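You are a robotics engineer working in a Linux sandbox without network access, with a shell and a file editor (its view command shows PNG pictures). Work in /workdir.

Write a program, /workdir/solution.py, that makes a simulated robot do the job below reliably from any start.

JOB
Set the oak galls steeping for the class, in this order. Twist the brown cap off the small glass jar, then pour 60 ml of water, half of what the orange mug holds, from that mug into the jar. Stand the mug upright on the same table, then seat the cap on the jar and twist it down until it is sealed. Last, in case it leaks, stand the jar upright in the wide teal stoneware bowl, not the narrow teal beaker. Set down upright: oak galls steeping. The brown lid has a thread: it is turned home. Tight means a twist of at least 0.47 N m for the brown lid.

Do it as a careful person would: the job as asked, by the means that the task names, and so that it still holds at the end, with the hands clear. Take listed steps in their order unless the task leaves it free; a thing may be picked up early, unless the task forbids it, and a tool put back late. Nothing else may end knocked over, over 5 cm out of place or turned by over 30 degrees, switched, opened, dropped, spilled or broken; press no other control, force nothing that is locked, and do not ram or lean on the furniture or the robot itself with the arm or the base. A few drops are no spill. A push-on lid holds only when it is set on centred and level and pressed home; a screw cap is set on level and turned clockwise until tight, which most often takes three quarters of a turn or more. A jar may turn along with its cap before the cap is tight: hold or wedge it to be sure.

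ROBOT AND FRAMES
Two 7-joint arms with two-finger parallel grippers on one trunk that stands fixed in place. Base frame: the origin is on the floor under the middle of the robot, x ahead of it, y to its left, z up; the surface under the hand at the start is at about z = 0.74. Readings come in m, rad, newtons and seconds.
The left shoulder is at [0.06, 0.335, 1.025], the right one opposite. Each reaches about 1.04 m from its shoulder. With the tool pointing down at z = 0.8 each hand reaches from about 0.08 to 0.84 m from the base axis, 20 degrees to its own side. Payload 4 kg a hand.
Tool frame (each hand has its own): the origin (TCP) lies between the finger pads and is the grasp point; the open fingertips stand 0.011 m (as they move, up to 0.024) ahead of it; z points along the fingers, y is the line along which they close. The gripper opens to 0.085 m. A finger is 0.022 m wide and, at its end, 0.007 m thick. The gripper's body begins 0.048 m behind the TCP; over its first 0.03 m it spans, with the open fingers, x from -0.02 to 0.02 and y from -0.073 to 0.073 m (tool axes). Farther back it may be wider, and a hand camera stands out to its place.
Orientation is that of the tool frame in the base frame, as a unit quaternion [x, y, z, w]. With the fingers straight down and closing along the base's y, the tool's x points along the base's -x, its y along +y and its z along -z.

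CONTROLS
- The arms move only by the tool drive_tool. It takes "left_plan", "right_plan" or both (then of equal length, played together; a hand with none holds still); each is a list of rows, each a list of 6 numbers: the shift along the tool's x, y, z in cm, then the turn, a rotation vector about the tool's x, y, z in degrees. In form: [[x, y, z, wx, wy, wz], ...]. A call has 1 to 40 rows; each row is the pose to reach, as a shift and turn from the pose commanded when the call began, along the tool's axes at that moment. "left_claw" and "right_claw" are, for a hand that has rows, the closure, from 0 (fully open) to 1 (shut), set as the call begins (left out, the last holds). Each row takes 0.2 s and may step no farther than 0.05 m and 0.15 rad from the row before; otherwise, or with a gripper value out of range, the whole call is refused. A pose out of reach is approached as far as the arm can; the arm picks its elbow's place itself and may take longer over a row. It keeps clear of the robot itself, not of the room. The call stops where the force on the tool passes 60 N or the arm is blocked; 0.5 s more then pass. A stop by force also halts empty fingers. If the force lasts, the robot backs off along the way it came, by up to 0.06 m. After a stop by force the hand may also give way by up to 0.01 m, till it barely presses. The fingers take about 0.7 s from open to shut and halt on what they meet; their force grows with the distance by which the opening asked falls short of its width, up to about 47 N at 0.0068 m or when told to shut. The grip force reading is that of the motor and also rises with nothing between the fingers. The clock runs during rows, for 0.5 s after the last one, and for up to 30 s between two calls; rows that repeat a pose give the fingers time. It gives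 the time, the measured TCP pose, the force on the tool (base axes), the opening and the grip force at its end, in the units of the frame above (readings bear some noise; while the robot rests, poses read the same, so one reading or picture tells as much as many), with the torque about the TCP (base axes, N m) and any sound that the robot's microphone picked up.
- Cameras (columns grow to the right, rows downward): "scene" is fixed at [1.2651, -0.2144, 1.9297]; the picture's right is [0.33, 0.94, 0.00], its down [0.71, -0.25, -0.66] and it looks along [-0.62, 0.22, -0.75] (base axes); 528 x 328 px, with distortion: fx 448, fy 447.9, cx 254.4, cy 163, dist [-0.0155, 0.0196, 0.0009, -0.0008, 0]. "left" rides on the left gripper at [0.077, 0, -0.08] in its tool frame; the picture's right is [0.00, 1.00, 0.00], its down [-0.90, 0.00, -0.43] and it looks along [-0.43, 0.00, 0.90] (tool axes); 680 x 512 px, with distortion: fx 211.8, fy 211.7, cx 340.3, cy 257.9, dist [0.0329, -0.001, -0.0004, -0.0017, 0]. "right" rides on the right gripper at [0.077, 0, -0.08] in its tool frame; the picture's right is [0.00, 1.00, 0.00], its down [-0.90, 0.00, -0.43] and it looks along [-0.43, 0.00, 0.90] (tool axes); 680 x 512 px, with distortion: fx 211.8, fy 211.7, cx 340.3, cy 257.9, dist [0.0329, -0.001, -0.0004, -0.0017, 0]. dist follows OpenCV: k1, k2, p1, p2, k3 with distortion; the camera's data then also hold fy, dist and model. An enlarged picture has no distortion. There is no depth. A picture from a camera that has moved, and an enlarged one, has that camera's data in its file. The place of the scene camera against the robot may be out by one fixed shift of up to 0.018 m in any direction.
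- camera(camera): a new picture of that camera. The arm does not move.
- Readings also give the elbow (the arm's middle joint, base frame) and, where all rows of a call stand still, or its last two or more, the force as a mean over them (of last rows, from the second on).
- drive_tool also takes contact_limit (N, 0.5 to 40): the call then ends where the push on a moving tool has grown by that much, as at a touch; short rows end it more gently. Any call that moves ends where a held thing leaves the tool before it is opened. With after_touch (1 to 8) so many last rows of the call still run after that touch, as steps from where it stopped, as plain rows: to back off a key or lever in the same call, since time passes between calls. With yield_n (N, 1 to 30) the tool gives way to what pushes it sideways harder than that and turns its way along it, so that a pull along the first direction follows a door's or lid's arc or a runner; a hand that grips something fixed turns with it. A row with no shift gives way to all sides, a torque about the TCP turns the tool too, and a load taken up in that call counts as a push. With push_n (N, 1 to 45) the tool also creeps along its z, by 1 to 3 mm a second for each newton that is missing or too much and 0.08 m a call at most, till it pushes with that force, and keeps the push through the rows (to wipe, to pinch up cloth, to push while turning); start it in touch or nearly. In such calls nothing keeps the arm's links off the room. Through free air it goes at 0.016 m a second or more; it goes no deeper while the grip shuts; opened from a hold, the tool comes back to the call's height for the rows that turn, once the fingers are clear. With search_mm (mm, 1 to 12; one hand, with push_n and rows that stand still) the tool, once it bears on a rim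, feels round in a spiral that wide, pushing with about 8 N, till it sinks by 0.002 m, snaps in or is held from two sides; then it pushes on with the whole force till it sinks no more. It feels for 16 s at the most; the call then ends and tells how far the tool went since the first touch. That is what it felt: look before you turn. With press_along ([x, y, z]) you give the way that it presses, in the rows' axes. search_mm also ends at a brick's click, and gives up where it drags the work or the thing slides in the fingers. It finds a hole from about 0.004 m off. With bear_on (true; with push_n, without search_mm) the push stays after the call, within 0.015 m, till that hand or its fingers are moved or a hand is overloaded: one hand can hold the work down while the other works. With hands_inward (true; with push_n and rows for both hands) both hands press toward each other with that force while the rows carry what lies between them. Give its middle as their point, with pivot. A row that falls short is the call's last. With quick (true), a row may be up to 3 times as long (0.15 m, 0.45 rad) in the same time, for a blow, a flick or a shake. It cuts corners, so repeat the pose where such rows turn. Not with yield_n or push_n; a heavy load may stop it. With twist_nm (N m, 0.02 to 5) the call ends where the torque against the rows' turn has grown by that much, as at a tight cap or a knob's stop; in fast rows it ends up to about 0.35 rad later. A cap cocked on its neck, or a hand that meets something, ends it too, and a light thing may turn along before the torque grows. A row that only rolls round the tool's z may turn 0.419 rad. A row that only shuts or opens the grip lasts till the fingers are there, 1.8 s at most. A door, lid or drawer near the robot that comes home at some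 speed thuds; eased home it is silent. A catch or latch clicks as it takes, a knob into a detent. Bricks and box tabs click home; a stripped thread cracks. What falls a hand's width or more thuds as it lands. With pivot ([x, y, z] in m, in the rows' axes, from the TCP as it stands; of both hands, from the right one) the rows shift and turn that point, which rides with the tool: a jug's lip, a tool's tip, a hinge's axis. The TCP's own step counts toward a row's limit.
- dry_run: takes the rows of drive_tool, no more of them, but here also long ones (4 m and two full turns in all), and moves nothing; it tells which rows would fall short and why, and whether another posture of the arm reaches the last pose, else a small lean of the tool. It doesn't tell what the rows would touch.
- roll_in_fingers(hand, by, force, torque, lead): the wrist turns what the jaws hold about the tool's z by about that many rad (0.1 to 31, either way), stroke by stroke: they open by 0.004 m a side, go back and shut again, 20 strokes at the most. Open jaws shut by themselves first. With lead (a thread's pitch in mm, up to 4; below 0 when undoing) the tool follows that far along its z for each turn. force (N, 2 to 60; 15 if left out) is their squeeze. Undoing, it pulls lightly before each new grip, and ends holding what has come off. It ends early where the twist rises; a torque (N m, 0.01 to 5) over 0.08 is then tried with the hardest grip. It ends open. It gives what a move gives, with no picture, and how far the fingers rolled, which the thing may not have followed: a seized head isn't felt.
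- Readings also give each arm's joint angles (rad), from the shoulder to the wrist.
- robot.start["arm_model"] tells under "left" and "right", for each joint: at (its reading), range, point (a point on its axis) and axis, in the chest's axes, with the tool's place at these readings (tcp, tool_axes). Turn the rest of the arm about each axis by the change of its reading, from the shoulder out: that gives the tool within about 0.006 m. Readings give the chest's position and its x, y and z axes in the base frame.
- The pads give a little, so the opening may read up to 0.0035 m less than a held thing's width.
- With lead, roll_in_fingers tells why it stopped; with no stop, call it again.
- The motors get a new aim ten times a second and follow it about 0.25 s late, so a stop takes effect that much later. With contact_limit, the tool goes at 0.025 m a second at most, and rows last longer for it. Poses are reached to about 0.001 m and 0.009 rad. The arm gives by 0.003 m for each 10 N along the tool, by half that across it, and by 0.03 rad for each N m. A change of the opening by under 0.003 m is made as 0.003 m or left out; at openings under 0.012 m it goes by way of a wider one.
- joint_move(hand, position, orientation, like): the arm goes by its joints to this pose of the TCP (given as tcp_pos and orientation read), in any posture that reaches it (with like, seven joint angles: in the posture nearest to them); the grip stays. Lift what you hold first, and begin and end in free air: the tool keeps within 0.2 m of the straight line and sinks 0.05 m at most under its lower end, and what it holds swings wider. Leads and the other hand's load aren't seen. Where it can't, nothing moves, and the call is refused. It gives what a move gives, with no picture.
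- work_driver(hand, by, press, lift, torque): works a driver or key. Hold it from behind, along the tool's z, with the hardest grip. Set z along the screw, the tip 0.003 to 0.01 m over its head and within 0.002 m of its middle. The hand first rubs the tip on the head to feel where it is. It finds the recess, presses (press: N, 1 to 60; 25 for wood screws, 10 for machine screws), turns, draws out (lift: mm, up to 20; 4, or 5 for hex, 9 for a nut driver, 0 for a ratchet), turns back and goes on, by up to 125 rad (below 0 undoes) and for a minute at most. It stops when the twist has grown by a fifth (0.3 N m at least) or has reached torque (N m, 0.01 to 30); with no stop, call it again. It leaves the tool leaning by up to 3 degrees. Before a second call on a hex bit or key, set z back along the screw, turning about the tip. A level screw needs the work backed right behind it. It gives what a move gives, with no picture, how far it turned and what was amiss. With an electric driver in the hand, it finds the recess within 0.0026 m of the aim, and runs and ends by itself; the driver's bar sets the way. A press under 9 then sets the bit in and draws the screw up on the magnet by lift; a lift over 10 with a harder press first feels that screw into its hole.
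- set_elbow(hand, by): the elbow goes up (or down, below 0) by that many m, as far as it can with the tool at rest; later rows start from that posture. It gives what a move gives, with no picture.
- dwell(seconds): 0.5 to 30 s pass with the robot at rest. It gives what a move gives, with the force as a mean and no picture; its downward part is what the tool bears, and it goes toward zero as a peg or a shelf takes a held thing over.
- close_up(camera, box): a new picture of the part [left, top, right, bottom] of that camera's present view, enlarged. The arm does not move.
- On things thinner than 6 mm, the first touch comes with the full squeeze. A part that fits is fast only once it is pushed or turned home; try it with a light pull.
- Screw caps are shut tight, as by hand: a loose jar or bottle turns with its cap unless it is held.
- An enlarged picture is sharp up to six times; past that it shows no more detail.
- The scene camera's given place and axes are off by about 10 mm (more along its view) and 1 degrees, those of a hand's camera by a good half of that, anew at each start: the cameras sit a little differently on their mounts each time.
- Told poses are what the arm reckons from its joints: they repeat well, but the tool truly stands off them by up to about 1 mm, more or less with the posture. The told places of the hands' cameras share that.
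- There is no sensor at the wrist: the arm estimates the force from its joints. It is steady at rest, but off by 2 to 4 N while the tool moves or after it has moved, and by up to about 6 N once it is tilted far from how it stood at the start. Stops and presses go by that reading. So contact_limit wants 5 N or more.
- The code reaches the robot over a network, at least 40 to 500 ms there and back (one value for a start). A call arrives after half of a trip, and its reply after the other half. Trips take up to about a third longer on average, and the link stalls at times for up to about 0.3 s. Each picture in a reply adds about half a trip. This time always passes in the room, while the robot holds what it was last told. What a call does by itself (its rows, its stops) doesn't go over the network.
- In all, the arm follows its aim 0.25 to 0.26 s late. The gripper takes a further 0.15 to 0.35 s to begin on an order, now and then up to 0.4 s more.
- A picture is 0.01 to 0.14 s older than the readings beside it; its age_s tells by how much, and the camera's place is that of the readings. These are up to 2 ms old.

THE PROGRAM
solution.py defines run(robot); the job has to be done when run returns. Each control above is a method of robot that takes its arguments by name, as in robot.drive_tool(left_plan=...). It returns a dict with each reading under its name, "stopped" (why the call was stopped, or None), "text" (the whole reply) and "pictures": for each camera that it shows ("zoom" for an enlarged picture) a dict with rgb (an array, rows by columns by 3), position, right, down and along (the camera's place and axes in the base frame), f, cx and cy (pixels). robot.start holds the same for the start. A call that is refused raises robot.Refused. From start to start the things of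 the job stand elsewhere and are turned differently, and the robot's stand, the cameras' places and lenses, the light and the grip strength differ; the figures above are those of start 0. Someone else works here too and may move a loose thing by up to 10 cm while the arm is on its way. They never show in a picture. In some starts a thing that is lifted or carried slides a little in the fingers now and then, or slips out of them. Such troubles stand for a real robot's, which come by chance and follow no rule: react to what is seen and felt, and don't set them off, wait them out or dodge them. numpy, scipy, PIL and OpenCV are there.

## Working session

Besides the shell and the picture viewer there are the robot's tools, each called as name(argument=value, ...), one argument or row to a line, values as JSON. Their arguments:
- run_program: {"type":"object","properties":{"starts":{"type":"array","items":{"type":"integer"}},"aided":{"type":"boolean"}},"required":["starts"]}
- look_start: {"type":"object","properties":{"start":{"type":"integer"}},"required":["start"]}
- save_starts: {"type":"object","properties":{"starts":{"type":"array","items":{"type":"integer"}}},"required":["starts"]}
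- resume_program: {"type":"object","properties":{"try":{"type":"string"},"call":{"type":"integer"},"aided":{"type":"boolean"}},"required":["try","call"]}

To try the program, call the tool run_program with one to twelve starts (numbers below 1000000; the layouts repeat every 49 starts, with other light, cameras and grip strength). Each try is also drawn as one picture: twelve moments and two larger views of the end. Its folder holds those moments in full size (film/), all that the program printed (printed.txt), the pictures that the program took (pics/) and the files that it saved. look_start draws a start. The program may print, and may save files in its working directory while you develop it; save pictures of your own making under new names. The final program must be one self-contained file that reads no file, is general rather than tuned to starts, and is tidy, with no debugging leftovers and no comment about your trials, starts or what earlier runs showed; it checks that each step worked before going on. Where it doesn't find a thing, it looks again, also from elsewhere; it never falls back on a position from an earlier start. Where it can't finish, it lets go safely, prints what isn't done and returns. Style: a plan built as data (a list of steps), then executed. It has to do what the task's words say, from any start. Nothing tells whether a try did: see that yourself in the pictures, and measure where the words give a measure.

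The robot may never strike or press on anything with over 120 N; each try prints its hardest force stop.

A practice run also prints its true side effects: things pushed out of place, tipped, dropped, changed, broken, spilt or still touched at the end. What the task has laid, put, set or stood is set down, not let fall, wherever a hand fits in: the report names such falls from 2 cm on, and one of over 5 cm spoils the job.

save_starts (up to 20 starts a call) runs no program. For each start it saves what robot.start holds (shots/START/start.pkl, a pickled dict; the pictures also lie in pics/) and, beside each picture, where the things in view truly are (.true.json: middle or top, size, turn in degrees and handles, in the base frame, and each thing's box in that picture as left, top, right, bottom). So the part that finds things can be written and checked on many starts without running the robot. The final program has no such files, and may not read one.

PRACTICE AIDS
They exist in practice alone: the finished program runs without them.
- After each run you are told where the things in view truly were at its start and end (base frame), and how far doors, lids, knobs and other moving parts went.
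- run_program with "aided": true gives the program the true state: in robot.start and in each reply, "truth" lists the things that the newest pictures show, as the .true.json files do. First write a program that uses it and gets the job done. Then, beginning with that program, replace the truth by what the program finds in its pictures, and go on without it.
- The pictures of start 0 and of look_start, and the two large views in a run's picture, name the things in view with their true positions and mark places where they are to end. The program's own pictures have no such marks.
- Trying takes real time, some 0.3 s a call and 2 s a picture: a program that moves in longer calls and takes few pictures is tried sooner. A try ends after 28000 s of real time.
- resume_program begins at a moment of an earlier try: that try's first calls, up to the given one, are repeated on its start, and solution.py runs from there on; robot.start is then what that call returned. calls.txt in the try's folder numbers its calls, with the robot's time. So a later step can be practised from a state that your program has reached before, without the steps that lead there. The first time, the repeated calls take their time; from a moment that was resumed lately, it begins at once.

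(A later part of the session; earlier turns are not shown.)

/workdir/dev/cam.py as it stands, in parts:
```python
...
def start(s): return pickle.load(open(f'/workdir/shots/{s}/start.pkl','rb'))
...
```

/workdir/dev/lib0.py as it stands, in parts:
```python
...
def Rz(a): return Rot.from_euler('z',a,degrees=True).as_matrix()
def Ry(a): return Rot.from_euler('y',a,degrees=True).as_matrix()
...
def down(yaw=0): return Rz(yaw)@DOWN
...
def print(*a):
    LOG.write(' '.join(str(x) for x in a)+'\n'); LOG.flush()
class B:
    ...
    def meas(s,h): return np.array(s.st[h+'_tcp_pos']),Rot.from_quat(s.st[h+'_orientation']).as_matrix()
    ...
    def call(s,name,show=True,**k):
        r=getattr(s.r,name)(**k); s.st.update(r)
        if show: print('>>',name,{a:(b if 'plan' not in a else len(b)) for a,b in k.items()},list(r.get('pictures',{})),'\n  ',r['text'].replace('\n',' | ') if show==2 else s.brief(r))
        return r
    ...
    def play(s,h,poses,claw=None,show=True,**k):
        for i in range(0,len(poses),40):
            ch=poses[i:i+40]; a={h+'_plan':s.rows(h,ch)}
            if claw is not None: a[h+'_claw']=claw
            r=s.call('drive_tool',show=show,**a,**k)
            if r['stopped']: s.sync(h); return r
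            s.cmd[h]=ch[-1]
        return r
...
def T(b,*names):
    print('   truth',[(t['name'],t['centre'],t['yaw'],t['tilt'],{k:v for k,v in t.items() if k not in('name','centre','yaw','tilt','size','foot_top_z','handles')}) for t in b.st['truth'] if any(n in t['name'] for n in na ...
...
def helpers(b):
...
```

```bash
cd /workdir; cat dev/e19.py; echo; cat dev/e15.py; cat dev/lst.py; cat dev/mp.py; python dev/lst.py 2>/dev/null | head -70; cat dev/e13.py
```

```text
def run(robot):
    b=B(robot)
    r=robot.dry_run(left_plan=[[0,0,5,0,0,0],[0,0,5,0,0,60],[-50,0,5,0,0,0]]); print({k:v for k,v in r.items()})
    r=robot.dry_run(left_plan=[[0,0,5,0,0,0],[0,0,5,0,0,-60]]); print({k:v for k,v in r.items()})

def run(robot):
    b=B(robot); tr,mug,look,spin=helpers(b)
    Q=np.array([0.42,0.05,0]); J=np.array([0.4305,-0.117,0])
    R0=over(-90,15); ax=R0[:,2]; G=Q+[0,0,0.793]-0.003*ax
    e=Rz(-PSI)[:,0]; lip0=Q+[0,0,0.835]+0.039*e; axis=np.cross([0,0,1],e)
    def arc(t):
        Rt=Rot.from_rotvec(axis*np.radians(t)).as_matrix()
        L=J+OFF*e+[0,0,0.838+np.interp(t,[0,30,45,60,74],[0.115,0.095,HT+0.032,HT+0.007,HT])]
        return L-Rt@(lip0-G),Rt@R0
    b.go('right',J+[-0.0,-0.13,0.90],over(90,25)@Rz(180) if 0 else down(90-180),show=0) if 0 else 0
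    b.go('left',G+[0,0,0.12],step=0.02,show=0)
    b.go('left',arc(0)[0],step=0.02,show=0)
    b.play('left',[arc(t) for t in np.arange(3,55,3)]+[arc(54)]*2,show=0); print(b.st['left_joint angles'],b.st['left_elbow'])
    b.call('camera',camera='left',show=0)
    b.play('left',[arc(t) for t in np.linspace(54,END,N+1)[1:]],show=0); print(b.st['left_joint angles'],b.st['left_elbow'],tr('mug')['tilt'],tr('jar')['centre'])
    for k in range(5):
        b.call('close_up',camera='left',box=[150,130,420,330],show=0); print(b.st['time'])
        b.call('dwell',seconds=0.5,show=0)
    b.play('left',[arc(t) for t in np.arange(END-6,40,-6)],show=0)
    b.call('camera',camera='left',show=0)
    b.play('left',[arc(t) for t in np.arange(39,-1,-3)],show=0)
    b.go('left',G+[0,0,0.12],step=0.02,show=0)
    b.go('left',G+[0,0,0.01],step=0.02,show=0)
    b.go('left',G-[0,0,0.004],step=0.004,contact_limit=6,show=0)
    b.call('dwell',seconds=2,show=0)
    look('left',Q+[-0.0,0,0.81],0.05)
    b.claw('left',0,show=0); b.go('left',G-0.065*ax,step=0.01,show=0)
import json,glob,pickle
for s in range(60):
    T={}
    for f in glob.glob(f'shots/{s}/pics/*.true.json'):
        for t in json.load(open(f))['things']: T[t['name']]=t
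    st=pickle.load(open(f'shots/{s}/start.pkl','rb'))
    o=[]
    for n in sorted(T):
        t=T[n]
        if n=='brown lid': continue
        o.append(f"{n[:5]} {t.get('centre',t.get('top'))} {t['yaw']:.0f}"+(f" {t['size']}" if s<3 or 'table' in n else ''))
    print(s,' | '.join(o))
names={}
for s in range(60):
    for f in glob.glob(f'shots/{s}/pics/*.true.json'):
        for t in json.load(open(f))['things']: names.setdefault(t['name'],set()).add(tuple(t['size']))
print(names)
import sys,cv2,numpy as np
# mp.py ncols height files...
n=int(sys.argv[1]); H=int(sys.argv[2]); ims=[]
for f in sys.argv[3:]:
    im=cv2.imread(f); im=cv2.resize(im,(int(im.shape[1]*H/im.shape[0]),H),interpolation=cv2.INTER_AREA if H<im.shape[0] else cv2.INTER_CUBIC)
    cv2.putText(im,f.split('/')[-1][:-4],(5,16),0,0.5,(0,255,255),1); ims.append(im)
rows=[np.hstack(ims[i:i+n]) for i in range(0,len(ims),n)]
W=max(r.shape[1] for r in rows)
cv2.imwrite('/workdir/dev/m.png',np.vstack([np.pad(r,((0,0),(0,W-r.shape[1]),(0,0))) for r in rows]))
0 far c [0.85, 0.225, 0.74] 180 [1.1, 1.23] | mug [0.402, 0.128, 0.787] 113 [0.116, 0.078, 0.095] | oak g [0.309, -0.022, 0.789] -60 [0.07, 0.07, 0.098] | stone [0.525, -0.185, 0.786] -90 [0.14, 0.133, 0.091]
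1 mug [0.494, 0.066, 0.787] 138 [0.116, 0.078, 0.095] | oak g [0.649, -0.166, 0.789] -14 [0.07, 0.07, 0.098] | stone [0.419, -0.152, 0.786] 94 [0.14, 0.133, 0.091]
2 mug [0.381, 0.256, 0.787] -63 [0.116, 0.078, 0.095] | oak g [0.389, -0.165, 0.789] 134 [0.07, 0.07, 0.098] | stone [0.468, -0.372, 0.786] -127 [0.14, 0.133, 0.091] | yarn  [0.66, 0.192, 0.78] -120 [0.133, 0.09, 0.08]
3 mug [0.334, 0.161, 0.787] -111 | oak g [0.258, -0.151, 0.789] 86 | stone [0.577, -0.302, 0.786] 84 | yarn  [0.61, 0.242, 0.78] -120
4 far c [0.8, 0.225, 0.74] -180 [1.1, 1.23] | mug [0.4, 0.259, 0.787] 116 | oak g [0.285, -0.022, 0.789] -89 | stone [0.659, -0.219, 0.786] -72 | yarn  [0.541, 0.592, 0.78] 160
5 far c [0.8, 0.225, 0.74] -180 [1.1, 1.23] | mug [0.376, 0.201, 0.787] -61 | oak g [0.499, -0.196, 0.789] -141 | stone [0.74, -0.266, 0.786] 81 | yarn  [0.61, 0.243, 0.78] -120
6 mug [0.353, 0.228, 0.787] -167 | oak g [0.372, -0.067, 0.789] -70 | stone [0.383, -0.254, 0.786] 12
7 mug [0.282, 0.048, 0.787] -1 | oak g [0.335, -0.104, 0.789] 57 | stone [0.675, -0.201, 0.786] -159
8 far c [0.8, 0.225, 0.74] 180 [1.1, 1.23] | mug [0.336, 0.244, 0.787] -107 | oak g [0.341, 0.1, 0.789] -106 | stone [0.315, -0.315, 0.786] -27 | yarn  [0.73, 0.136, 0.78] 160
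9 far c [0.8, 0.175, 0.74] 180 [1.1, 1.23] | mug [0.336, -0.03, 0.787] -71 | oak g [0.44, -0.204, 0.789] -150 | stone [0.528, -0.355, 0.786] 21 | yarn  [0.61, 0.192, 0.78] -120
10 mug [0.36, 0.045, 0.787] -161 | oak g [0.486, -0.125, 0.789] 114 | stone [0.434, -0.27, 0.786] 81
11 far c [0.85, 0.175, 0.74] 180 [1.1, 1.23] | mug [0.556, -0.044, 0.787] 87 | oak g [0.394, -0.106, 0.789] -58 | stone [0.77, -0.408, 0.786] 87 | yarn  [0.66, 0.192, 0.78] -120
12 mug [0.32, -0.009, 0.787] 74 | oak g [0.558, -0.148, 0.789] 93 | stone [0.775, -0.264, 0.786] -56 | yarn  [0.78, 0.136, 0.78] 160
13 mug [0.353, 0.095, 0.787] -26 | oak g [0.488, -0.078, 0.789] -142 | stone [0.579, -0.353, 0.786] 125 | yarn  [0.275, 0.43, 0.78] -100
14 mug [0.331, 0.215, 0.787] -91 | oak g [0.431, -0.117, 0.789] 166 | stone [0.602, -0.295, 0.786] -117 | yarn  [0.66, 0.192, 0.78] -120
15 mug [0.287, 0.079, 0.787] 180 | oak g [0.471, -0.109, 0.789] 50 | stone [0.445, -0.27, 0.786] 6 | yarn  [0.61, 0.242, 0.78] -120
16 far c [0.8, 0.225, 0.74] 180 [1.1, 1.23] | mug [0.491, 0.069, 0.787] -8 | oak g [0.462, -0.283, 0.789] -136 | stone [0.738, -0.348, 0.786] -135 | yarn  [0.73, 0.136, 0.78] 160
17 far c [0.85, 0.225, 0.74] 180 [1.1, 1.23] | mug [0.448, 0.202, 0.787] -90 | oak g [0.558, 0.094, 0.789] -93 | stone [0.425, -0.191, 0.786] -110 | yarn  [0.66, 0.242, 0.78] -120
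18 mug [0.436, 0.123, 0.787] 162 | oak g [0.285, -0.039, 0.789] -65 | stone [0.402, -0.282, 0.786] -17 | yarn  [0.61, 0.292, 0.78] -120
19 mug [0.304, 0.182, 0.787] 154 | oak g [0.451, -0.093, 0.789] 67 | stone [0.705, -0.4, 0.786] -137
20 mug [0.318, -0.065, 0.787] -122 | oak g [0.513, -0.114, 0.789] -176 | stone [0.476, -0.356, 0.786] -91 | yarn  [0.73, 0.136, 0.78] 160
21 mug [0.328, 0.311, 0.787] -81 | oak g [0.487, -0.124, 0.789] -125 | stone [0.337, -0.153, 0.786] 172 | yarn  [0.677, 0.357, 0.78] 160
22 mug [0.491, 0.276, 0.787] -171 | oak g [0.421, -0.302, 0.789] 122 | stone [0.517, -0.125, 0.786] 115
23 mug [0.459, 0.062, 0.787] 16 | oak g [0.504, -0.08, 0.789] 74 | stone [0.695, -0.202, 0.786] -179 | yarn  [0.61, 0.243, 0.78] -120
24 far c [0.8, 0.175, 0.74] 180 [1.1, 1.23] | mug [0.256, 0.116, 0.787] -82 | oak g [0.446, 0.007, 0.789] 38 | stone [0.543, -0.383, 0.786] -53 | yarn  [0.73, 0.086, 0.78] 160
25 far c [0.8, 0.225, 0.74] 180 [1.1, 1.23] | mug [0.388, 0.07, 0.787] -102 | oak g [0.5, -0.132, 0.789] 119 | stone [0.72, -0.309, 0.786] -139
26 far c [0.8, 0.275, 0.74] 180 [1.1, 1.23] | mug [0.402, 0.018, 0.787] -176 | oak g [0.343, -0.182, 0.789] 107 | stone [0.69, -0.294, 0.786] -127 | yarn  [0.772, 0.08, 0.78] 180
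27 far c [0.8, 0.225, 0.74] -180 [1.1, 1.23] | mug [0.348, -0.053, 0.787] -95 | oak g [0.542, -0.246, 0.789] -32 | stone [0.387, -0.295, 0.786] -161 | yarn  [0.61, 0.243, 0.78] -120
28 mug [0.423, 0.325, 0.787] -61 | oak g [0.389, 0.017, 0.789] -146 | stone [0.428, -0.202, 0.786] -178 | yarn  [0.61, 0.242, 0.78] -120
29 mug [0.328, 0.231, 0.787] 87 | oak g [0.511, -0.032, 0.789] -100 | stone [0.393, -0.241, 0.786] 174 | yarn  [0.66, 0.192, 0.78] -120
30 far c [0.8, 0.225, 0.74] -180 [1.1, 1.23] | mug [0.367, 0.217, 0.787] -179 | oak g [0.265, 0.041, 0.789] -91 | stone [0.311, -0.177, 0.786] -177 | yarn  [0.677, 0.357, 0.78] 160
31 far c [0.85, 0.275, 0.74] 180 [1.1, 1.23] | mug [0.516, -0.029, 0.787] -178 | oak g [0.663, -0.124, 0.789] -66 | stone [0.546, -0.283, 0.786] 160 | yarn  [0.66, 0.292, 0.78] -120
32 mug [0.317, 0.0, 0.787] 34 | oak g [0.339, 0.125, 0.789] -17 | stone [0.691, -0.281, 0.786] 129 | yarn  [0.275, 0.53, 0.78] -100
33 mug [0.262, 0.077, 0.787] 88 | oak g [0.26, -0.089, 0.789] 87 | stone [0.56, -0.288, 0.786] 103
34 mug [0.3, 0.214, 0.787] 169 | oak g [0.332, -0.076, 0.789] -63 | stone [0.66, -0.254, 0.786] -58 | yarn  [0.73, 0.136, 0.78] 160
35 far c [0.8, 0.225, 0.74] 180 [1.1, 1.23] | mug [0.323, 0.149, 0.787] 89 | oak g [0.385, -0.086, 0.789] 140 | stone [0.678, -0.222, 0.786] 72
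36 far c [0.8, 0.225, 0.74] 180 [1.1, 1.23] | mug [0.348, 0.096, 0.787] 91 | oak g [0.334, -0.189, 0.789] -131 | stone [0.743, -0.255, 0.786] 94
37 far c [0.8, 0.275, 0.74] -180 [1.1, 1.23] | mug [0.391, 0.265, 0.787] 140 | oak g [0.282, 0.137, 0.789] -72 | stone [0.319, -0.311, 0.786] -11 | yarn  [0.762, 0.291, 0.78] 130
38 mug [0.347, -0.106, 0.787] -103 | oak g [0.571, 0.04, 0.789] 38 | stone [0.548, -0.354, 0.786] -93 | yarn  [0.66, 0.242, 0.78] -120
39 mug [0.335, 0.054, 0.787] -51 | oak g [0.477, -0.152, 0.789] 53 | stone [0.429, -0.318, 0.786] 69 | yarn  [0.66, 0.192, 0.78] -120
40 mug [0.449, 0.278, 0.787] 29 | oak g [0.374, 0.133, 0.789] -52 | stone [0.381, -0.357, 0.786] 70 | yarn  [0.66, 0.242, 0.78] -120
41 mug [0.336, 0.049, 0.787] 46 | oak g [0.526, -0.06, 0.789] -96 | stone [0.476, -0.25, 0.786] 72
42 mug [0.287, 0.305, 0.787] -127 | oak g [0.483, 0.115, 0.789] -170 | stone [0.49, -0.28, 0.786] -63 | yarn  [0.73, 0.136, 0.78] 160
43 mug [0.435, 0.225, 0.787] 175 | oak g [0.255, -0.171, 0.789] -106 | stone [0.625, -0.38, 0.786] -29
44 mug [0.315, 0.242, 0.787] 69 | oak g [0.332, -0.065, 0.789] -86 | stone [0.34, -0.403, 0.786] 3 | yarn  [0.78, 0.086, 0.78] 160
45 far c [0.8, 0.275, 0.74] 180 [1.1, 1.23] | mug [0.455, 0.264, 0.787] 29 | oak g [0.353, 0.137, 0.789] -159 | stone [0.344, -0.086, 0.786] 76 | yarn  [0.78, 0.484, 0.78] -170
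46 far c [0.8, 0.175, 0.74] 180 [1.1, 1.23] | mug [0.332, -0.018, 0.787] -27 | oak g [0.579, -0.238, 0.789] 136 | stone [0.539, -0.386, 0.786] -105 | yarn  [0.677, 0.307, 0.78] 160
47 far c [0.8, 0.175, 0.74] 180 [1.1, 1.23] | mug [0.339, 0.089, 0.787] 79 | oak g [0.535, -0.084, 0.789] 1 | stone [0.34, -0.328, 0.786] -102
48 mug [0.508, 0.353, 0.787] 65 | oak g [0.535, -0.066, 0.789] -60 | stone [0.338, -0.147, 0.786] -129 | yarn  [0.66, 0.292, 0.78] -120
49 mug [0.402, 0.128, 0.787] 113 | oak g [0.309, -0.022, 0.789] -60 | stone [0.525, -0.185, 0.786] -90 | yarn  [0.66, 0.242, 0.78] -120
50 mug [0.494, 0.066, 0.787] 138 | oak g [0.649, -0.166, 0.789] -14 | stone [0.419, -0.152, 0.786] 94 | yarn  [0.61, 0.293, 0.78] -120
51 mug [0.381, 0.256, 0.787] -63 | oak g [0.389, -0.165, 0.789] 134 | stone [0.468, -0.372, 0.786] -127 | yarn  [0.66, 0.192, 0.78] -120
52 far c [0.8, 0.225, 0.74] -180 [1.1, 1.23] | mug [0.334, 0.161, 0.787] -111 | oak g [0.258, -0.151, 0.789] 86 | stone [0.577, -0.302, 0.786] 85 | yarn  [0.729, 0.136, 0.78] 160
53 mug [0.4, 0.259, 0.787] 116 | oak g [0.285, -0.022, 0.789] -89 | stone [0.659, -0.219, 0.786] -73 | yarn  [0.61, 0.242, 0.78] -120
54 mug [0.376, 0.201, 0.787] -61 | oak g [0.499, -0.196, 0.789] -141 | stone [0.74, -0.266, 0.786] 81 | yarn  [0.73, 0.136, 0.78] 160
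55 mug [0.353, 0.228, 0.787] -167 | oak g [0.372, -0.067, 0.789] -70 | stone [0.383, -0.254, 0.786] 12
56 mug [0.282, 0.048, 0.787] -1 | oak g [0.335, -0.104, 0.789] 57 | stone [0.675, -0.201, 0.786] -159 | yarn  [0.677, 0.357, 0.78] 160
57 mug [0.336, 0.244, 0.787] -107 | oak g [0.341, 0.1, 0.789] -106 | stone [0.315, -0.315, 0.786] -27 | yarn  [0.275, 0.48, 0.78] -100
58 mug [0.336, -0.03, 0.787] -71 | oak g [0.44, -0.204, 0.789] -150 | stone [0.528, -0.355, 0.786] 21
59 mug [0.36, 0.045, 0.787] -161 | oak g [0.486, -0.125, 0.789] 114 | stone [0.434, -0.27, 0.786] 81
{'oak gall jar': {(0.07, 0.07, 0.098)}, 'mug': {(0.116, 0.078, 0.095)}, 'far class table': {(1.1, 1.23)}, 'stoneware bowl': {(0.14, 0.133, 0.091)}, 'brown lid': {(0.06, 0.059, 0.015)}, 'yarn ball': {(0.133, 0.09, 0.08)}}
def run(robot):
    b=B(robot); tr,mug,look,spin=helpers(b)
    Q=np.array([0.42,0.05,0])
    b.go('left',Q+[0,0.1,0.95],down(90),show=0)
    R=over(-90,10)
    b.go('left',Q+[-0.02,0,0.90]-0.10*R[:,2],R); print(b.st['left_joint angles'])
    b.go('left',Q+[-0.02,0,0.795]-0.07*R[:,2],R); print(b.st['left_joint angles'])
    b.play('left',[b.cmd['left']]*2,show=0); look('left',Q+[-0.03,0,0.79],0.065)
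    R=over(-90,0)
    b.go('left',Q+[-0.02,0,0.795]-0.10*R[:,2],R); print(b.st['left_joint angles'])
    b.play('left',[b.cmd['left']]*2,show=0); look('left',Q+[-0.03,0,0.79],0.065)
```

View /workdir/start0/pics/000_scene.png

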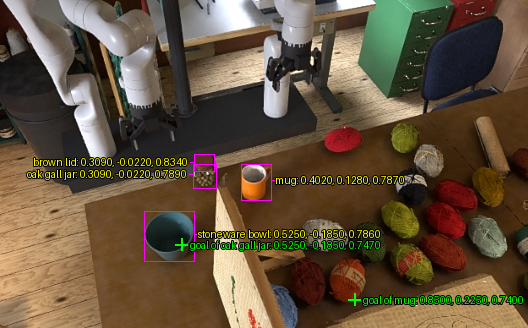

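View /workdir/shots/0/pics/000_right.png

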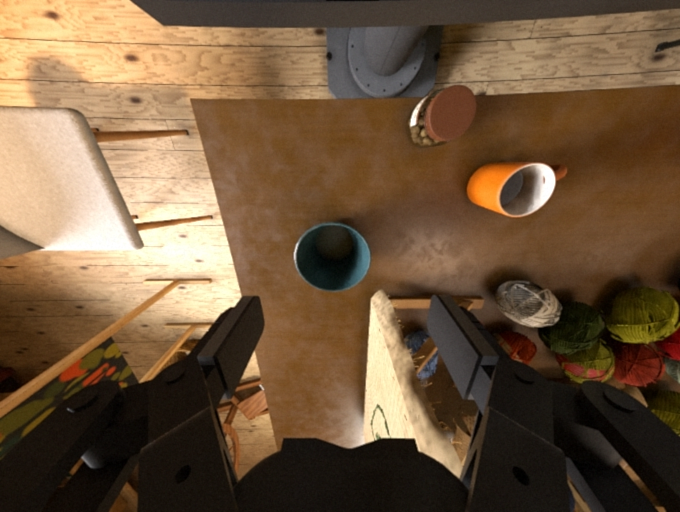

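View /workdir/shots/0/pics/000_left.png

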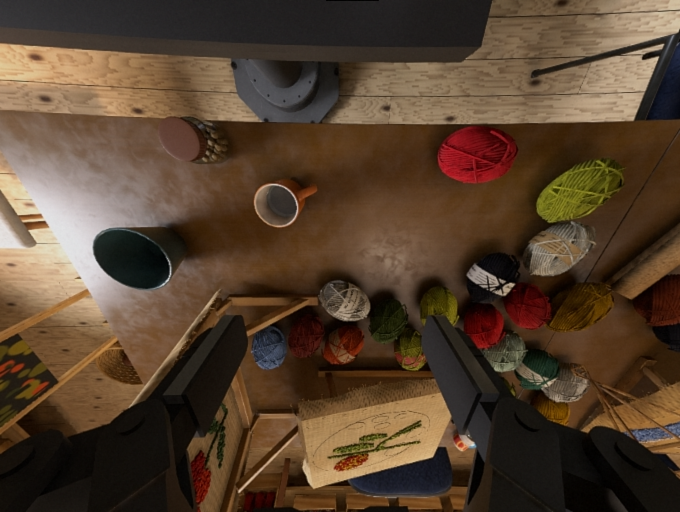

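```bash
cd /workdir; python - <<'E'
import pickle,numpy as np
np.set_printoptions(precision=3,suppress=True,linewidth=200)
P=[]
for s in range(60):
    st=pickle.load(open(f'shots/{s}/start.pkl','rb'))
    P.append(np.r_[st['left_tcp_pos'],st['left_orientation'],st['right_tcp_pos'],st['right_orientation']])
P=np.array(P);print(P.min(0));print(P.max(0)); print(st.keys()); print({k:(v if k!='rgb' else v.shape) for k,v in st['pictures']['left'].items()})
E
ls runs/024_start14 runs/024_start14/pics | head -40; cat runs/024_start14/printed.txt | tail -20; cat runs/024_start14/log.txt; grep -rl " ml" runs/*/*.txt runs/*/*.json 2>/dev/null | head
```

```text
[ 0.342  0.05   1.049 -0.001  1.    -0.001 -0.001  0.347 -0.428  1.049 -0.002  1.    -0.001 -0.001]
[0.487 0.379 1.176 0.002 1.    0.001 0.002 0.484 0.001 1.173 0.002 1.    0.002 0.002]
dict_keys(['stopped', 'text', 'time', 'left_tcp_pos', 'left_orientation', 'left_contact_force', 'left_moment', 'left_grip_width', 'left_finger_force', 'left_joint angles', 'left_elbow', 'right_tcp_pos', 'right_orientation', 'right_contact_force', 'right_moment', 'right_grip_width', 'right_finger_force', 'right_joint angles', 'right_elbow', 'chest position', 'chest axes', 'pictures', 'arm_model'])
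{'position': array([0.288, 0.097, 1.249]), 'right': array([0.001, 1.   , 0.001]), 'down': array([ 0.903, -0.001,  0.43 ]), 'along': array([ 0.43 ,  0.   , -0.903]), 'f': 211.8, 'cx': 340.3, 'cy': 257.9, 'fy': 211.7, 'dist': array([ 0.033, -0.001, -0.   , -0.002,  0.   ]), 'model': 'radial', 'age_s': 0.125, 'rgb': (512, 680, 3)}
runs/024_start14:
calls.txt
film
film.png
log.txt
pics
printed.txt
solution.py

runs/024_start14/pics:
086_left.json
086_left.png
087_zoom.json
087_zoom.png
100_left.json
100_left.png
101_zoom.json
101_zoom.png
```

View /workdir/runs/024_start14/pics/087_zoom.png

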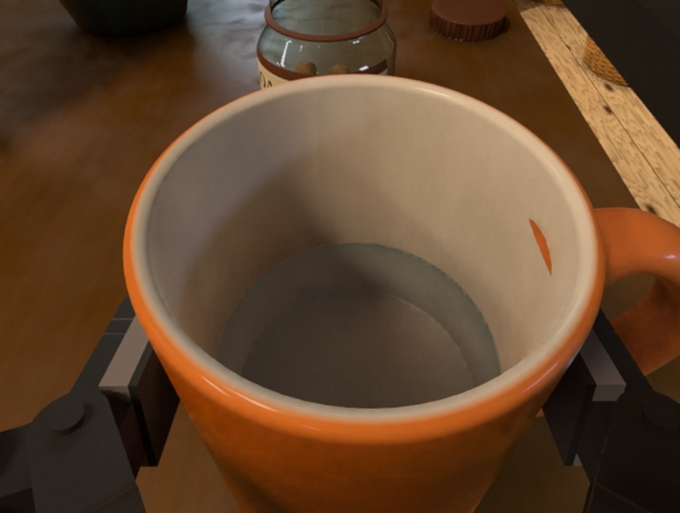

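```bash
cd /workdir; cat > dev/c1.py <<'E'
def run(robot):
    b=B(robot); tr,mug,look,spin=helpers(b)
    D=[]; T0={}
    def upd():
        for t in b.st['truth']: T0[t['name']]=t
    upd()
    def keep(tag,h,p): D.append(dict(tag=tag,hand=h,pic=p,tool=b.meas(h),truth={k:dict(v) for k,v in T0.items()}))
    for h in ('left','right'): keep('start',h,robot.start['pictures'][h])
    mount={}
    for h in ('left','right'):
        p=robot.start['pictures'][h]; x,R=b.meas(h)
        mount[h]=(R.T@(p['position']-x),R.T@np.array([p['right'],p['down'],p['along']]).T,p)
    def shot(tag,h):
        r=b.call('camera',camera=h,show=0); upd(); keep(tag,h,r['pictures'][h])
    def zoom(tag,h,X,half):
        x,R=b.meas(h); o,C,p=mount[h]; d=(R@C).T@(np.array(X)-x-R@o)
        u=p['cx']+p['f']*d[0]/d[2]; v=p['cy']+p['f']*d[1]/d[2]; w=p['f']*half/d[2]
        r=b.call('close_up',camera=h,box=[int(max(0,u-w)),int(max(0,v-w)),int(min(680,u+w)),int(min(512,v+w))],show=0); upd(); keep(tag,h,r['pictures']['zoom'])
    cur={'left':(0,0),'right':(0,0)}
    def mv(h,p,yaw,lean=0):
        p0=b.cmd[h][0]; y0,l0=cur[h]; p=np.array(p,float)
        n=int(np.ceil(max(1,np.hypot(yaw-y0,lean-l0)/7.5,np.linalg.norm(p-p0)/0.04)))
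        r=b.play(h,[(p0+(p-p0)*t,down(y0+(yaw-y0)*t)@Ry(l0+(lean-l0)*t)) for t in np.arange(1,n+1)/n],show=0); cur[h]=(yaw,lean)
        e=np.linalg.norm(b.meas(h)[0]-p)
        if r['stopped'] or e>0.003: print('short',h,p,yaw,lean,e,r['stopped'],r['text'][:200])
    V=[((0.44,0.27,1.04),20,0),((0.42,0.12,1.0),100,20),((0.43,0.10,1.04),190,-10),((0.42,0.27,1.0),280,15)]
    mv('right',(0.42,-0.27,1.05),-10)
    for p,y,l in V: mv('left',p,y,l); shot('survey','left')
    mv('left',(0.42,0.30,1.05),180)
    for p,y,l in V: mv('right',np.array(p)*[1,-1,1],-y,l); shot('survey','right')
    mv('right',(0.42,-0.30,1.05),-90)
    print({k:v for k,v in T0.items() if 'mug' in k or 'jar' in k})
    J=np.array(T0['oak gall jar']['centre'])*[1,1,0]; W=np.array(T0['stoneware bowl']['centre'])*[1,1,0]
    M=(np.array(T0['mug']['centre'])-0.019*Rz(T0['mug']['yaw'])[:,0])*[1,1,0]
    def az(P,s): return np.degrees(np.arctan2(P[1]-s*0.335,P[0]-0.06))
    a=az(J,-1); far=np.hypot(J[0]-0.06,J[1]+0.335)
    y=min(a-25,0) 
    mv('right',J+[0,0,0.95],y,-20 if far>0.6 else 0); zoom('jar','right',J+[0,0,0.84],0.07)
    mv('right',(0.42,-0.30,1.02),-25)
    a=az(W,-1); u=Rz(a)[:,0]; far=np.hypot(W[0]-0.06,W[1]+0.335)
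    mv('right',W-(0.0 if far<0.5 else 0.1)*u+[0,0,1.0],a-25,0); zoom('bowl','right',W+[0,0,0.83],0.11)
    mv('right',(0.42,-0.30,1.05),-25)
    a=az(M,1); hd=T0['mug']['yaw']; y=a+40+(hd-a-40)%180
    mv('left',M+[0,0,0.98],y); mv('left',M+[0,0,0.91],y); zoom('mug','left',M+[0,0,0.83],0.085)
    print(b.st['left_joint angles'],M,y)
    for d in D: d['pic']=dict(d['pic']); d['pic']['rgb']=cv2.imencode('.png',d['pic']['rgb'])[1]
    pickle.dump(D,open('data.pkl','wb'))
E
cat dev/lib0.py dev/c1.py > solution.py
```

```text
(no output)
```

run_program(
  starts=[42,21,44,11,31,1,45,38,12,17,33,48],
  aided=true,
)

```text
start 42: the program ran to its end; ended at 54 s after 28 calls; force stops 0; side effects: none; picture: runs/028_start42/film.png
truly, at the start (base frame, m): oak gall jar middle [0.483, 0.115, 0.789], turned -170.0 degrees; mug middle [0.287, 0.305, 0.787], turned -127.0 degrees; stoneware bowl middle [0.49, -0.28, 0.786], turned -63.0 degrees; brown lid middle [0.483, 0.115, 0.834], turned -170.0 degrees; yarn ball middle [0.61, 0.242, 0.78], turned -120.0 degrees; yarn ball middle [0.275, 0.48, 0.78], turned -100.0 degrees; yarn ball middle [0.772, 0.03, 0.78], turned 180.0 degrees; yarn ball middle [0.73, 0.136, 0.78], turned 160.0 degrees
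truly, at the end (base frame, m): oak gall jar middle [0.483, 0.115, 0.789], turned -170.0 degrees; mug middle [0.287, 0.305, 0.787], turned -127.0 degrees; stoneware bowl middle [0.49, -0.28, 0.786], turned -63.0 degrees; yarn ball middle [0.275, 0.48, 0.78], turned -100.0 degrees; brown lid middle [0.483, 0.115, 0.834], turned -170.0 degrees; yarn ball middle [0.61, 0.242, 0.78], turned -120.0 degrees; yarn ball middle [0.541, 0.592, 0.78], turned 160.0 degrees; yarn ball middle [0.341, 0.695, 0.78], turned 135.0 degrees; yarn ball middle [0.638, 0.487, 0.78], turned 180.0 degrees; yarn ball middle [0.677, 0.357, 0.78], turned 160.0 degrees; yarn ball middle [0.465, 0.71, 0.78], turned 145.0 degrees

start 21: the program ran to its end; ended at 52 s after 28 calls; force stops 0; side effects: none; picture: runs/028_start21/film.png
truly, at the start (base frame, m): oak gall jar middle [0.487, -0.124, 0.789], turned -125.0 degrees; mug middle [0.328, 0.311, 0.787], turned -81.0 degrees; stoneware bowl middle [0.337, -0.153, 0.786], turned 172.0 degrees; brown lid middle [0.487, -0.124, 0.834], turned -125.0 degrees; yarn ball middle [0.61, 0.242, 0.78], turned -120.0 degrees; yarn ball middle [0.73, 0.136, 0.78], turned 160.0 degrees; yarn ball middle [0.677, 0.357, 0.78], turned 160.0 degrees
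truly, at the end (base frame, m): oak gall jar middle [0.487, -0.124, 0.789], turned -125.0 degrees; mug middle [0.328, 0.311, 0.787], turned -81.0 degrees; stoneware bowl middle [0.337, -0.153, 0.786], turned 172.0 degrees; yarn ball middle [0.275, 0.48, 0.78], turned -100.0 degrees; brown lid middle [0.487, -0.124, 0.834], turned -125.0 degrees; yarn ball middle [0.61, 0.242, 0.78], turned -120.0 degrees; yarn ball middle [0.541, 0.592, 0.78], turned 160.0 degrees; yarn ball middle [0.638, 0.487, 0.78], turned 180.0 degrees; yarn ball middle [0.677, 0.357, 0.78], turned 160.0 degrees; yarn ball middle [0.341, 0.695, 0.78], turned 135.0 degrees; yarn ball middle [0.465, 0.71, 0.78], turned 145.0 degrees

start 44: the program ran to its end; ended at 49 s after 28 calls; force stops 0; side effects: none; picture: runs/028_start44/film.png
truly, at the start (base frame, m): oak gall jar middle [0.332, -0.065, 0.789], turned -86.0 degrees; mug middle [0.315, 0.242, 0.787], turned 69.0 degrees; stoneware bowl middle [0.34, -0.403, 0.786], turned 3.0 degrees; brown lid middle [0.332, -0.065, 0.834], turned -86.0 degrees; yarn ball middle [0.66, 0.192, 0.78], turned -120.0 degrees; yarn ball middle [0.78, 0.086, 0.78], turned 160.0 degrees
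truly, at the end (base frame, m): oak gall jar middle [0.332, -0.065, 0.789], turned -86.0 degrees; mug middle [0.315, 0.242, 0.787], turned 69.0 degrees; stoneware bowl middle [0.34, -0.403, 0.786], turned 3.0 degrees; yarn ball middle [0.325, 0.43, 0.78], turned -100.0 degrees; brown lid middle [0.332, -0.065, 0.834], turned -86.0 degrees; yarn ball middle [0.66, 0.192, 0.78], turned -120.0 degrees; yarn ball middle [0.591, 0.542, 0.78], turned 160.0 degrees; yarn ball middle [0.727, 0.307, 0.78], turned 160.0 degrees; yarn ball middle [0.391, 0.645, 0.78], turned 135.0 degrees

start 11: the program ran to its end; ended at 53 s after 28 calls; force stops 0; side effects: none; picture: runs/028_start11/film.png
truly, at the start (base frame, m): oak gall jar middle [0.394, -0.106, 0.789], turned -58.0 degrees; mug middle [0.556, -0.044, 0.787], turned 87.0 degrees; far class table top [0.85, 0.175, 0.74], turned 180.0 degrees; stoneware bowl middle [0.77, -0.408, 0.786], turned 87.0 degrees; brown lid middle [0.394, -0.106, 0.834], turned -58.0 degrees; yarn ball middle [0.66, 0.192, 0.78], turned -120.0 degrees
truly, at the end (base frame, m): oak gall jar middle [0.394, -0.106, 0.789], turned -58.0 degrees; mug middle [0.556, -0.044, 0.787], turned 87.0 degrees; far class table top [0.85, 0.175, 0.74], turned 180.0 degrees; stoneware bowl middle [0.77, -0.408, 0.786], turned 87.0 degrees; brown lid middle [0.394, -0.106, 0.834], turned -58.0 degrees; yarn ball middle [0.78, 0.086, 0.78], turned 160.0 degrees; yarn ball middle [0.822, -0.02, 0.78], turned 180.0 degrees; yarn ball middle [0.66, 0.192, 0.78], turned -120.0 degrees; yarn ball middle [0.812, 0.191, 0.78], turned 130.0 degrees; poppy picture frame middle [0.943, -0.015, 0.952], turned 180.0 degrees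; yarn ball middle [0.727, 0.307, 0.78], turned 160.0 degrees

start 31: the program ran to its end; ended at 55 s after 28 calls; force stops 0; side effects: none; picture: runs/028_start31/film.png
truly, at the start (base frame, m): oak gall jar middle [0.663, -0.124, 0.789], turned -66.0 degrees; mug middle [0.516, -0.029, 0.787], turned -178.0 degrees; far class table top [0.85, 0.275, 0.74], turned 180.0 degrees; stoneware bowl middle [0.546, -0.283, 0.786], turned 160.0 degrees; brown lid middle [0.663, -0.124, 0.834], turned -66.0 degrees; yarn ball middle [0.66, 0.292, 0.78], turned -120.0 degrees
truly, at the end (base frame, m): oak gall jar middle [0.663, -0.124, 0.789], turned -66.0 degrees; mug middle [0.516, -0.029, 0.787], turned -178.0 degrees; far class table top [0.85, 0.275, 0.74], turned 180.0 degrees; stoneware bowl middle [0.546, -0.283, 0.786], turned 160.0 degrees; brown lid middle [0.663, -0.124, 0.834], turned -66.0 degrees; yarn ball middle [0.822, 0.08, 0.78], turned 180.0 degrees; yarn ball middle [0.78, 0.186, 0.78], turned 160.0 degrees; yarn ball middle [0.66, 0.292, 0.78], turned -120.0 degrees; poppy picture frame middle [0.943, 0.085, 0.952], turned 180.0 degrees; yarn ball middle [0.812, 0.291, 0.78], turned 130.0 degrees

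start 1: the program ran to its end; ended at 47 s after 28 calls; force stops 0; side effects: none; picture: runs/028_start1/film.png
truly, at the start (base frame, m): oak gall jar middle [0.649, -0.166, 0.789], turned -14.0 degrees; mug middle [0.494, 0.066, 0.787], turned 138.0 degrees; stoneware bowl middle [0.419, -0.152, 0.786], turned 94.0 degrees; brown lid middle [0.649, -0.166, 0.834], turned -14.0 degrees
truly, at the end (base frame, m): oak gall jar middle [0.649, -0.166, 0.789], turned -14.0 degrees; mug middle [0.494, 0.066, 0.787], turned 138.0 degrees; stoneware bowl middle [0.419, -0.152, 0.786], turned 94.0 degrees; brown lid middle [0.649, -0.166, 0.834], turned -14.0 degrees; yarn ball middle [0.73, 0.186, 0.78], turned 160.0 degrees; yarn ball middle [0.61, 0.292, 0.78], turned -120.0 degrees; yarn ball middle [0.772, 0.08, 0.78], turned 180.0 degrees; yarn ball middle [0.762, 0.291, 0.78], turned 130.0 degrees; poppy picture frame middle [0.893, 0.085, 0.952], turned 180.0 degrees; yarn ball middle [0.677, 0.407, 0.78], turned 160.0 degrees

start 45: the program ran to its end; ended at 57 s after 28 calls; force stops 0; side effects: none; picture: runs/028_start45/film.png
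truly, at the start (base frame, m): oak gall jar middle [0.353, 0.137, 0.789], turned -159.0 degrees; mug middle [0.455, 0.264, 0.787], turned 29.0 degrees; far class table top [0.8, 0.275, 0.74], turned 180.0 degrees; stoneware bowl middle [0.344, -0.086, 0.786], turned 76.0 degrees; brown lid middle [0.353, 0.137, 0.834], turned -159.0 degrees; yarn ball middle [0.61, 0.292, 0.78], turned -120.0 degrees; yarn ball middle [0.677, 0.407, 0.78], turned 160.0 degrees; yarn ball middle [0.638, 0.537, 0.78], turned 180.0 degrees; yarn ball middle [0.275, 0.53, 0.78], turned -100.0 degrees; yarn ball middle [0.541, 0.642, 0.78], turned 160.0 degrees; yarn ball middle [0.762, 0.291, 0.78], turned 130.0 degrees; yarn ball middle [0.73, 0.186, 0.78], turned 160.0 degrees; yarn ball middle [0.78, 0.484, 0.78], turned -170.0 degrees
truly, at the end (base frame, m): oak gall jar middle [0.353, 0.137, 0.789], turned -159.0 degrees; mug middle [0.455, 0.264, 0.787], turned 29.0 degrees; far class table top [0.8, 0.275, 0.74], turned 180.0 degrees; stoneware bowl middle [0.344, -0.086, 0.786], turned 76.0 degrees; brown lid middle [0.353, 0.137, 0.834], turned -159.0 degrees; yarn ball middle [0.61, 0.292, 0.78], turned -120.0 degrees; yarn ball middle [0.677, 0.407, 0.78], turned 160.0 degrees; yarn ball middle [0.73, 0.186, 0.78], turned 160.0 degrees; yarn ball middle [0.275, 0.53, 0.78], turned -100.0 degrees; yarn ball middle [0.762, 0.291, 0.78], turned 130.0 degrees; yarn ball middle [0.638, 0.537, 0.78], turned 180.0 degrees; yarn ball middle [0.772, 0.08, 0.78], turned 180.0 degrees; yarn ball middle [0.541, 0.642, 0.78], turned 160.0 degrees; yarn ball middle [0.78, 0.484, 0.78], turned -170.0 degrees

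start 38: the program ran to its end; ended at 47 s after 28 calls; force stops 0; side effects: none; picture: runs/028_start38/film.png
truly, at the start (base frame, m): oak gall jar middle [0.571, 0.04, 0.789], turned 38.0 degrees; mug middle [0.347, -0.106, 0.787], turned -103.0 degrees; stoneware bowl middle [0.548, -0.354, 0.786], turned -93.0 degrees; brown lid middle [0.571, 0.04, 0.834], turned 38.0 degrees; yarn ball middle [0.66, 0.242, 0.78], turned -120.0 degrees
truly, at the end (base frame, m): oak gall jar middle [0.571, 0.04, 0.789], turned 38.0 degrees; mug middle [0.347, -0.106, 0.787], turned -103.0 degrees; stoneware bowl middle [0.548, -0.354, 0.786], turned -93.0 degrees; brown lid middle [0.571, 0.04, 0.834], turned 38.0 degrees

start 12: the program ran to its end; ended at 55 s after 28 calls; force stops 0; side effects: none; picture: runs/028_start12/film.png
truly, at the start (base frame, m): oak gall jar middle [0.558, -0.148, 0.789], turned 93.0 degrees; mug middle [0.32, -0.009, 0.787], turned 74.0 degrees; stoneware bowl middle [0.775, -0.264, 0.786], turned -56.0 degrees; brown lid middle [0.558, -0.148, 0.834], turned 93.0 degrees; yarn ball middle [0.66, 0.242, 0.78], turned -120.0 degrees; yarn ball middle [0.78, 0.136, 0.78], turned 160.0 degrees
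truly, at the end (base frame, m): oak gall jar middle [0.558, -0.148, 0.789], turned 93.0 degrees; mug middle [0.32, -0.009, 0.787], turned 74.0 degrees; stoneware bowl middle [0.775, -0.264, 0.786], turned -56.0 degrees; brown lid middle [0.558, -0.148, 0.834], turned 93.0 degrees

start 17: the program ran to its end; ended at 57 s after 28 calls; force stops 0; side effects: none; picture: runs/028_start17/film.png
truly, at the start (base frame, m): oak gall jar middle [0.558, 0.094, 0.789], turned -93.0 degrees; mug middle [0.448, 0.202, 0.787], turned -90.0 degrees; far class table top [0.85, 0.225, 0.74], turned 180.0 degrees; stoneware bowl middle [0.425, -0.191, 0.786], turned -110.0 degrees; brown lid middle [0.558, 0.094, 0.834], turned -93.0 degrees; yarn ball middle [0.325, 0.48, 0.78], turned -100.0 degrees; yarn ball middle [0.66, 0.242, 0.78], turned -120.0 degrees
truly, at the end (base frame, m): oak gall jar middle [0.558, 0.094, 0.789], turned -93.0 degrees; mug middle [0.448, 0.202, 0.787], turned -90.0 degrees; far class table top [0.85, 0.225, 0.74], turned 180.0 degrees; stoneware bowl middle [0.425, -0.191, 0.786], turned -110.0 degrees; brown lid middle [0.558, 0.094, 0.834], turned -93.0 degrees; yarn ball middle [0.66, 0.242, 0.78], turned -120.0 degrees; yarn ball middle [0.325, 0.48, 0.78], turned -100.0 degrees; yarn ball middle [0.727, 0.357, 0.78], turned 160.0 degrees; yarn ball middle [0.78, 0.136, 0.78], turned 160.0 degrees; yarn ball middle [0.688, 0.487, 0.78], turned 180.0 degrees; yarn ball middle [0.812, 0.241, 0.78], turned 130.0 degrees; yarn ball middle [0.591, 0.592, 0.78], turned 160.0 degrees; yarn ball middle [0.822, 0.03, 0.78], turned 180.0 degrees

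start 33: the program ran to its end; ended at 51 s after 28 calls; force stops 0; side effects: none; picture: runs/028_start33/film.png
truly, at the start (base frame, m): oak gall jar middle [0.26, -0.089, 0.789], turned 87.0 degrees; mug middle [0.262, 0.077, 0.787], turned 88.0 degrees; stoneware bowl middle [0.56, -0.288, 0.786], turned 103.0 degrees; brown lid middle [0.26, -0.089, 0.834], turned 87.0 degrees
truly, at the end (base frame, m): oak gall jar middle [0.26, -0.089, 0.789], turned 87.0 degrees; mug middle [0.262, 0.077, 0.787], turned 88.0 degrees; stoneware bowl middle [0.56, -0.288, 0.786], turned 103.0 degrees; brown lid middle [0.26, -0.089, 0.834], turned 87.0 degrees; yarn ball middle [0.61, 0.242, 0.78], turned -120.0 degrees; yarn ball middle [0.275, 0.48, 0.78], turned -100.0 degrees

start 48: the program ran to its end; ended at 54 s after 28 calls; force stops 0; side effects: none; picture: runs/028_start48/film.png
truly, at the start (base frame, m): oak gall jar middle [0.535, -0.066, 0.789], turned -60.0 degrees; mug middle [0.508, 0.353, 0.787], turned 65.0 degrees; stoneware bowl middle [0.338, -0.147, 0.786], turned -129.0 degrees; brown lid middle [0.535, -0.066, 0.834], turned -60.0 degrees; yarn ball middle [0.66, 0.292, 0.78], turned -120.0 degrees
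truly, at the end (base frame, m): oak gall jar middle [0.535, -0.066, 0.789], turned -60.0 degrees; mug middle [0.508, 0.353, 0.787], turned 65.0 degrees; stoneware bowl middle [0.338, -0.147, 0.786], turned -129.0 degrees; yarn ball middle [0.66, 0.292, 0.78], turned -120.0 degrees; yarn ball middle [0.727, 0.407, 0.78], turned 160.0 degrees; yarn ball middle [0.325, 0.53, 0.78], turned -100.0 degrees; yarn ball middle [0.688, 0.537, 0.78], turned 180.0 degrees; brown lid middle [0.535, -0.066, 0.834], turned -60.0 degrees; yarn ball middle [0.812, 0.291, 0.78], turned 130.0 degrees; yarn ball middle [0.78, 0.186, 0.78], turned 160.0 degrees; yarn ball middle [0.591, 0.642, 0.78], turned 160.0 degrees; yarn ball middle [0.83, 0.484, 0.78], turned -170.0 degrees; yarn ball middle [0.739, 0.666, 0.78], turned 180.0 degrees; yarn ball middle [0.822, 0.08, 0.78], turned 180.0 degrees; yarn ball middle [0.832, 0.59, 0.78], turned -155.0 degrees; yarn ball middle [0.391, 0.745, 0.78], turned 135.0 degrees
```

```bash
cd /workdir; for s in 42 21 44 11 31 1 45 38 12 17 33 48; do echo == $s; cut -c1-330 runs/028_start$s/log.txt | grep -v "^{" ; done; grep "^{" runs/028_start42/log.txt; ls runs/028_start42/pics; python dev/mp.py 4 340 $(ls runs/028_start42/pics/*.png)
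```

```text
== 42
[-0.082, 0.049, -0.119, 2.321, 0.005, 0.77, 2.178] [0.29843449 0.32017407 0.        ] 53.0
== 21
[0.105, 0.103, 0.117, 2.258, -0.016, 0.785, 1.435] [0.32502775 0.32976608 0.        ] 99.0
== 44
[0.552, 0.113, 0.173, 2.248, -0.03, 0.785, 1.58] [0.30819101 0.22426197 0.        ] 69.0
== 11
[0.688, 0.885, 0.047, 0.915, -0.04, 1.344, 0.976] [ 0.55500562 -0.06297396  0.        ] 87.0
== 31
[0.778, 0.791, 0.283, 1.124, -0.211, 1.253, -0.541] [ 0.53498843 -0.02833691  0.        ] 182.0
== 1
[0.855, 0.663, 0.525, 1.436, -0.347, 1.133, 0.457] [0.50811975 0.05328652 0.        ] 138.0
== 45
[-0.257, 0.422, -0.606, 1.895, 0.298, 0.916, 2.145] [0.43838223 0.25478862 0.        ] 29.0
== 38
[0.852, 0.606, -0.176, 1.485, 0.115, 1.065, 0.745] [ 0.35127407 -0.08748697  0.        ] 77.0
== 12
[0.899, 0.457, -0.072, 1.738, 0.038, 0.955, 0.864] [ 0.31476289 -0.02726397  0.        ] 74.0
== 17
[2.538, -0.949, 1.587, 1.89, 0.977, 1.377, 0.347] [0.448 0.221 0.   ] 90.0
== 33
[1.243, 0.26, 0.38, 2.066, -0.126, 0.84, 0.817] [0.26133691 0.05801157 0.        ] 88.00000000000001
== 48
[0.093, 0.454, 0.157, 1.744, -0.089, 0.951, 2.105] [0.49997025 0.33578015 0.        ] 65.0
{'oak gall jar': {'name': 'oak gall jar', 'centre': [0.483, 0.115, 0.789], 'size': [0.07, 0.07, 0.098], 'yaw': -170.0, 'tilt': 0, 'foot_top_z': [0.74, 0.838]}, 'mug': {'name': 'mug', 'centre': [0.287, 0.305, 0.787], 'size': [0.116, 0.078, 0.095], 'yaw': -127.0, 'tilt': 0, 'foot_top_z': [0.74, 0.835], 'handles': [[0.255, 0.262, 0.795]]}}
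000_left.json
000_left.png
000_right.json
000_right.png
000_scene.json
000_scene.png
003_left.json
003_left.png
006_left.json
006_left.png
008_left.json
008_left.png
011_left.json
011_left.png
015_right.json
015_right.png
017_right.json
017_right.png
020_right.json
020_right.png
022_right.json
022_right.png
026_zoom.json
026_zoom.png
030_zoom.json
030_zoom.png
035_zoom.json
035_zoom.png
```

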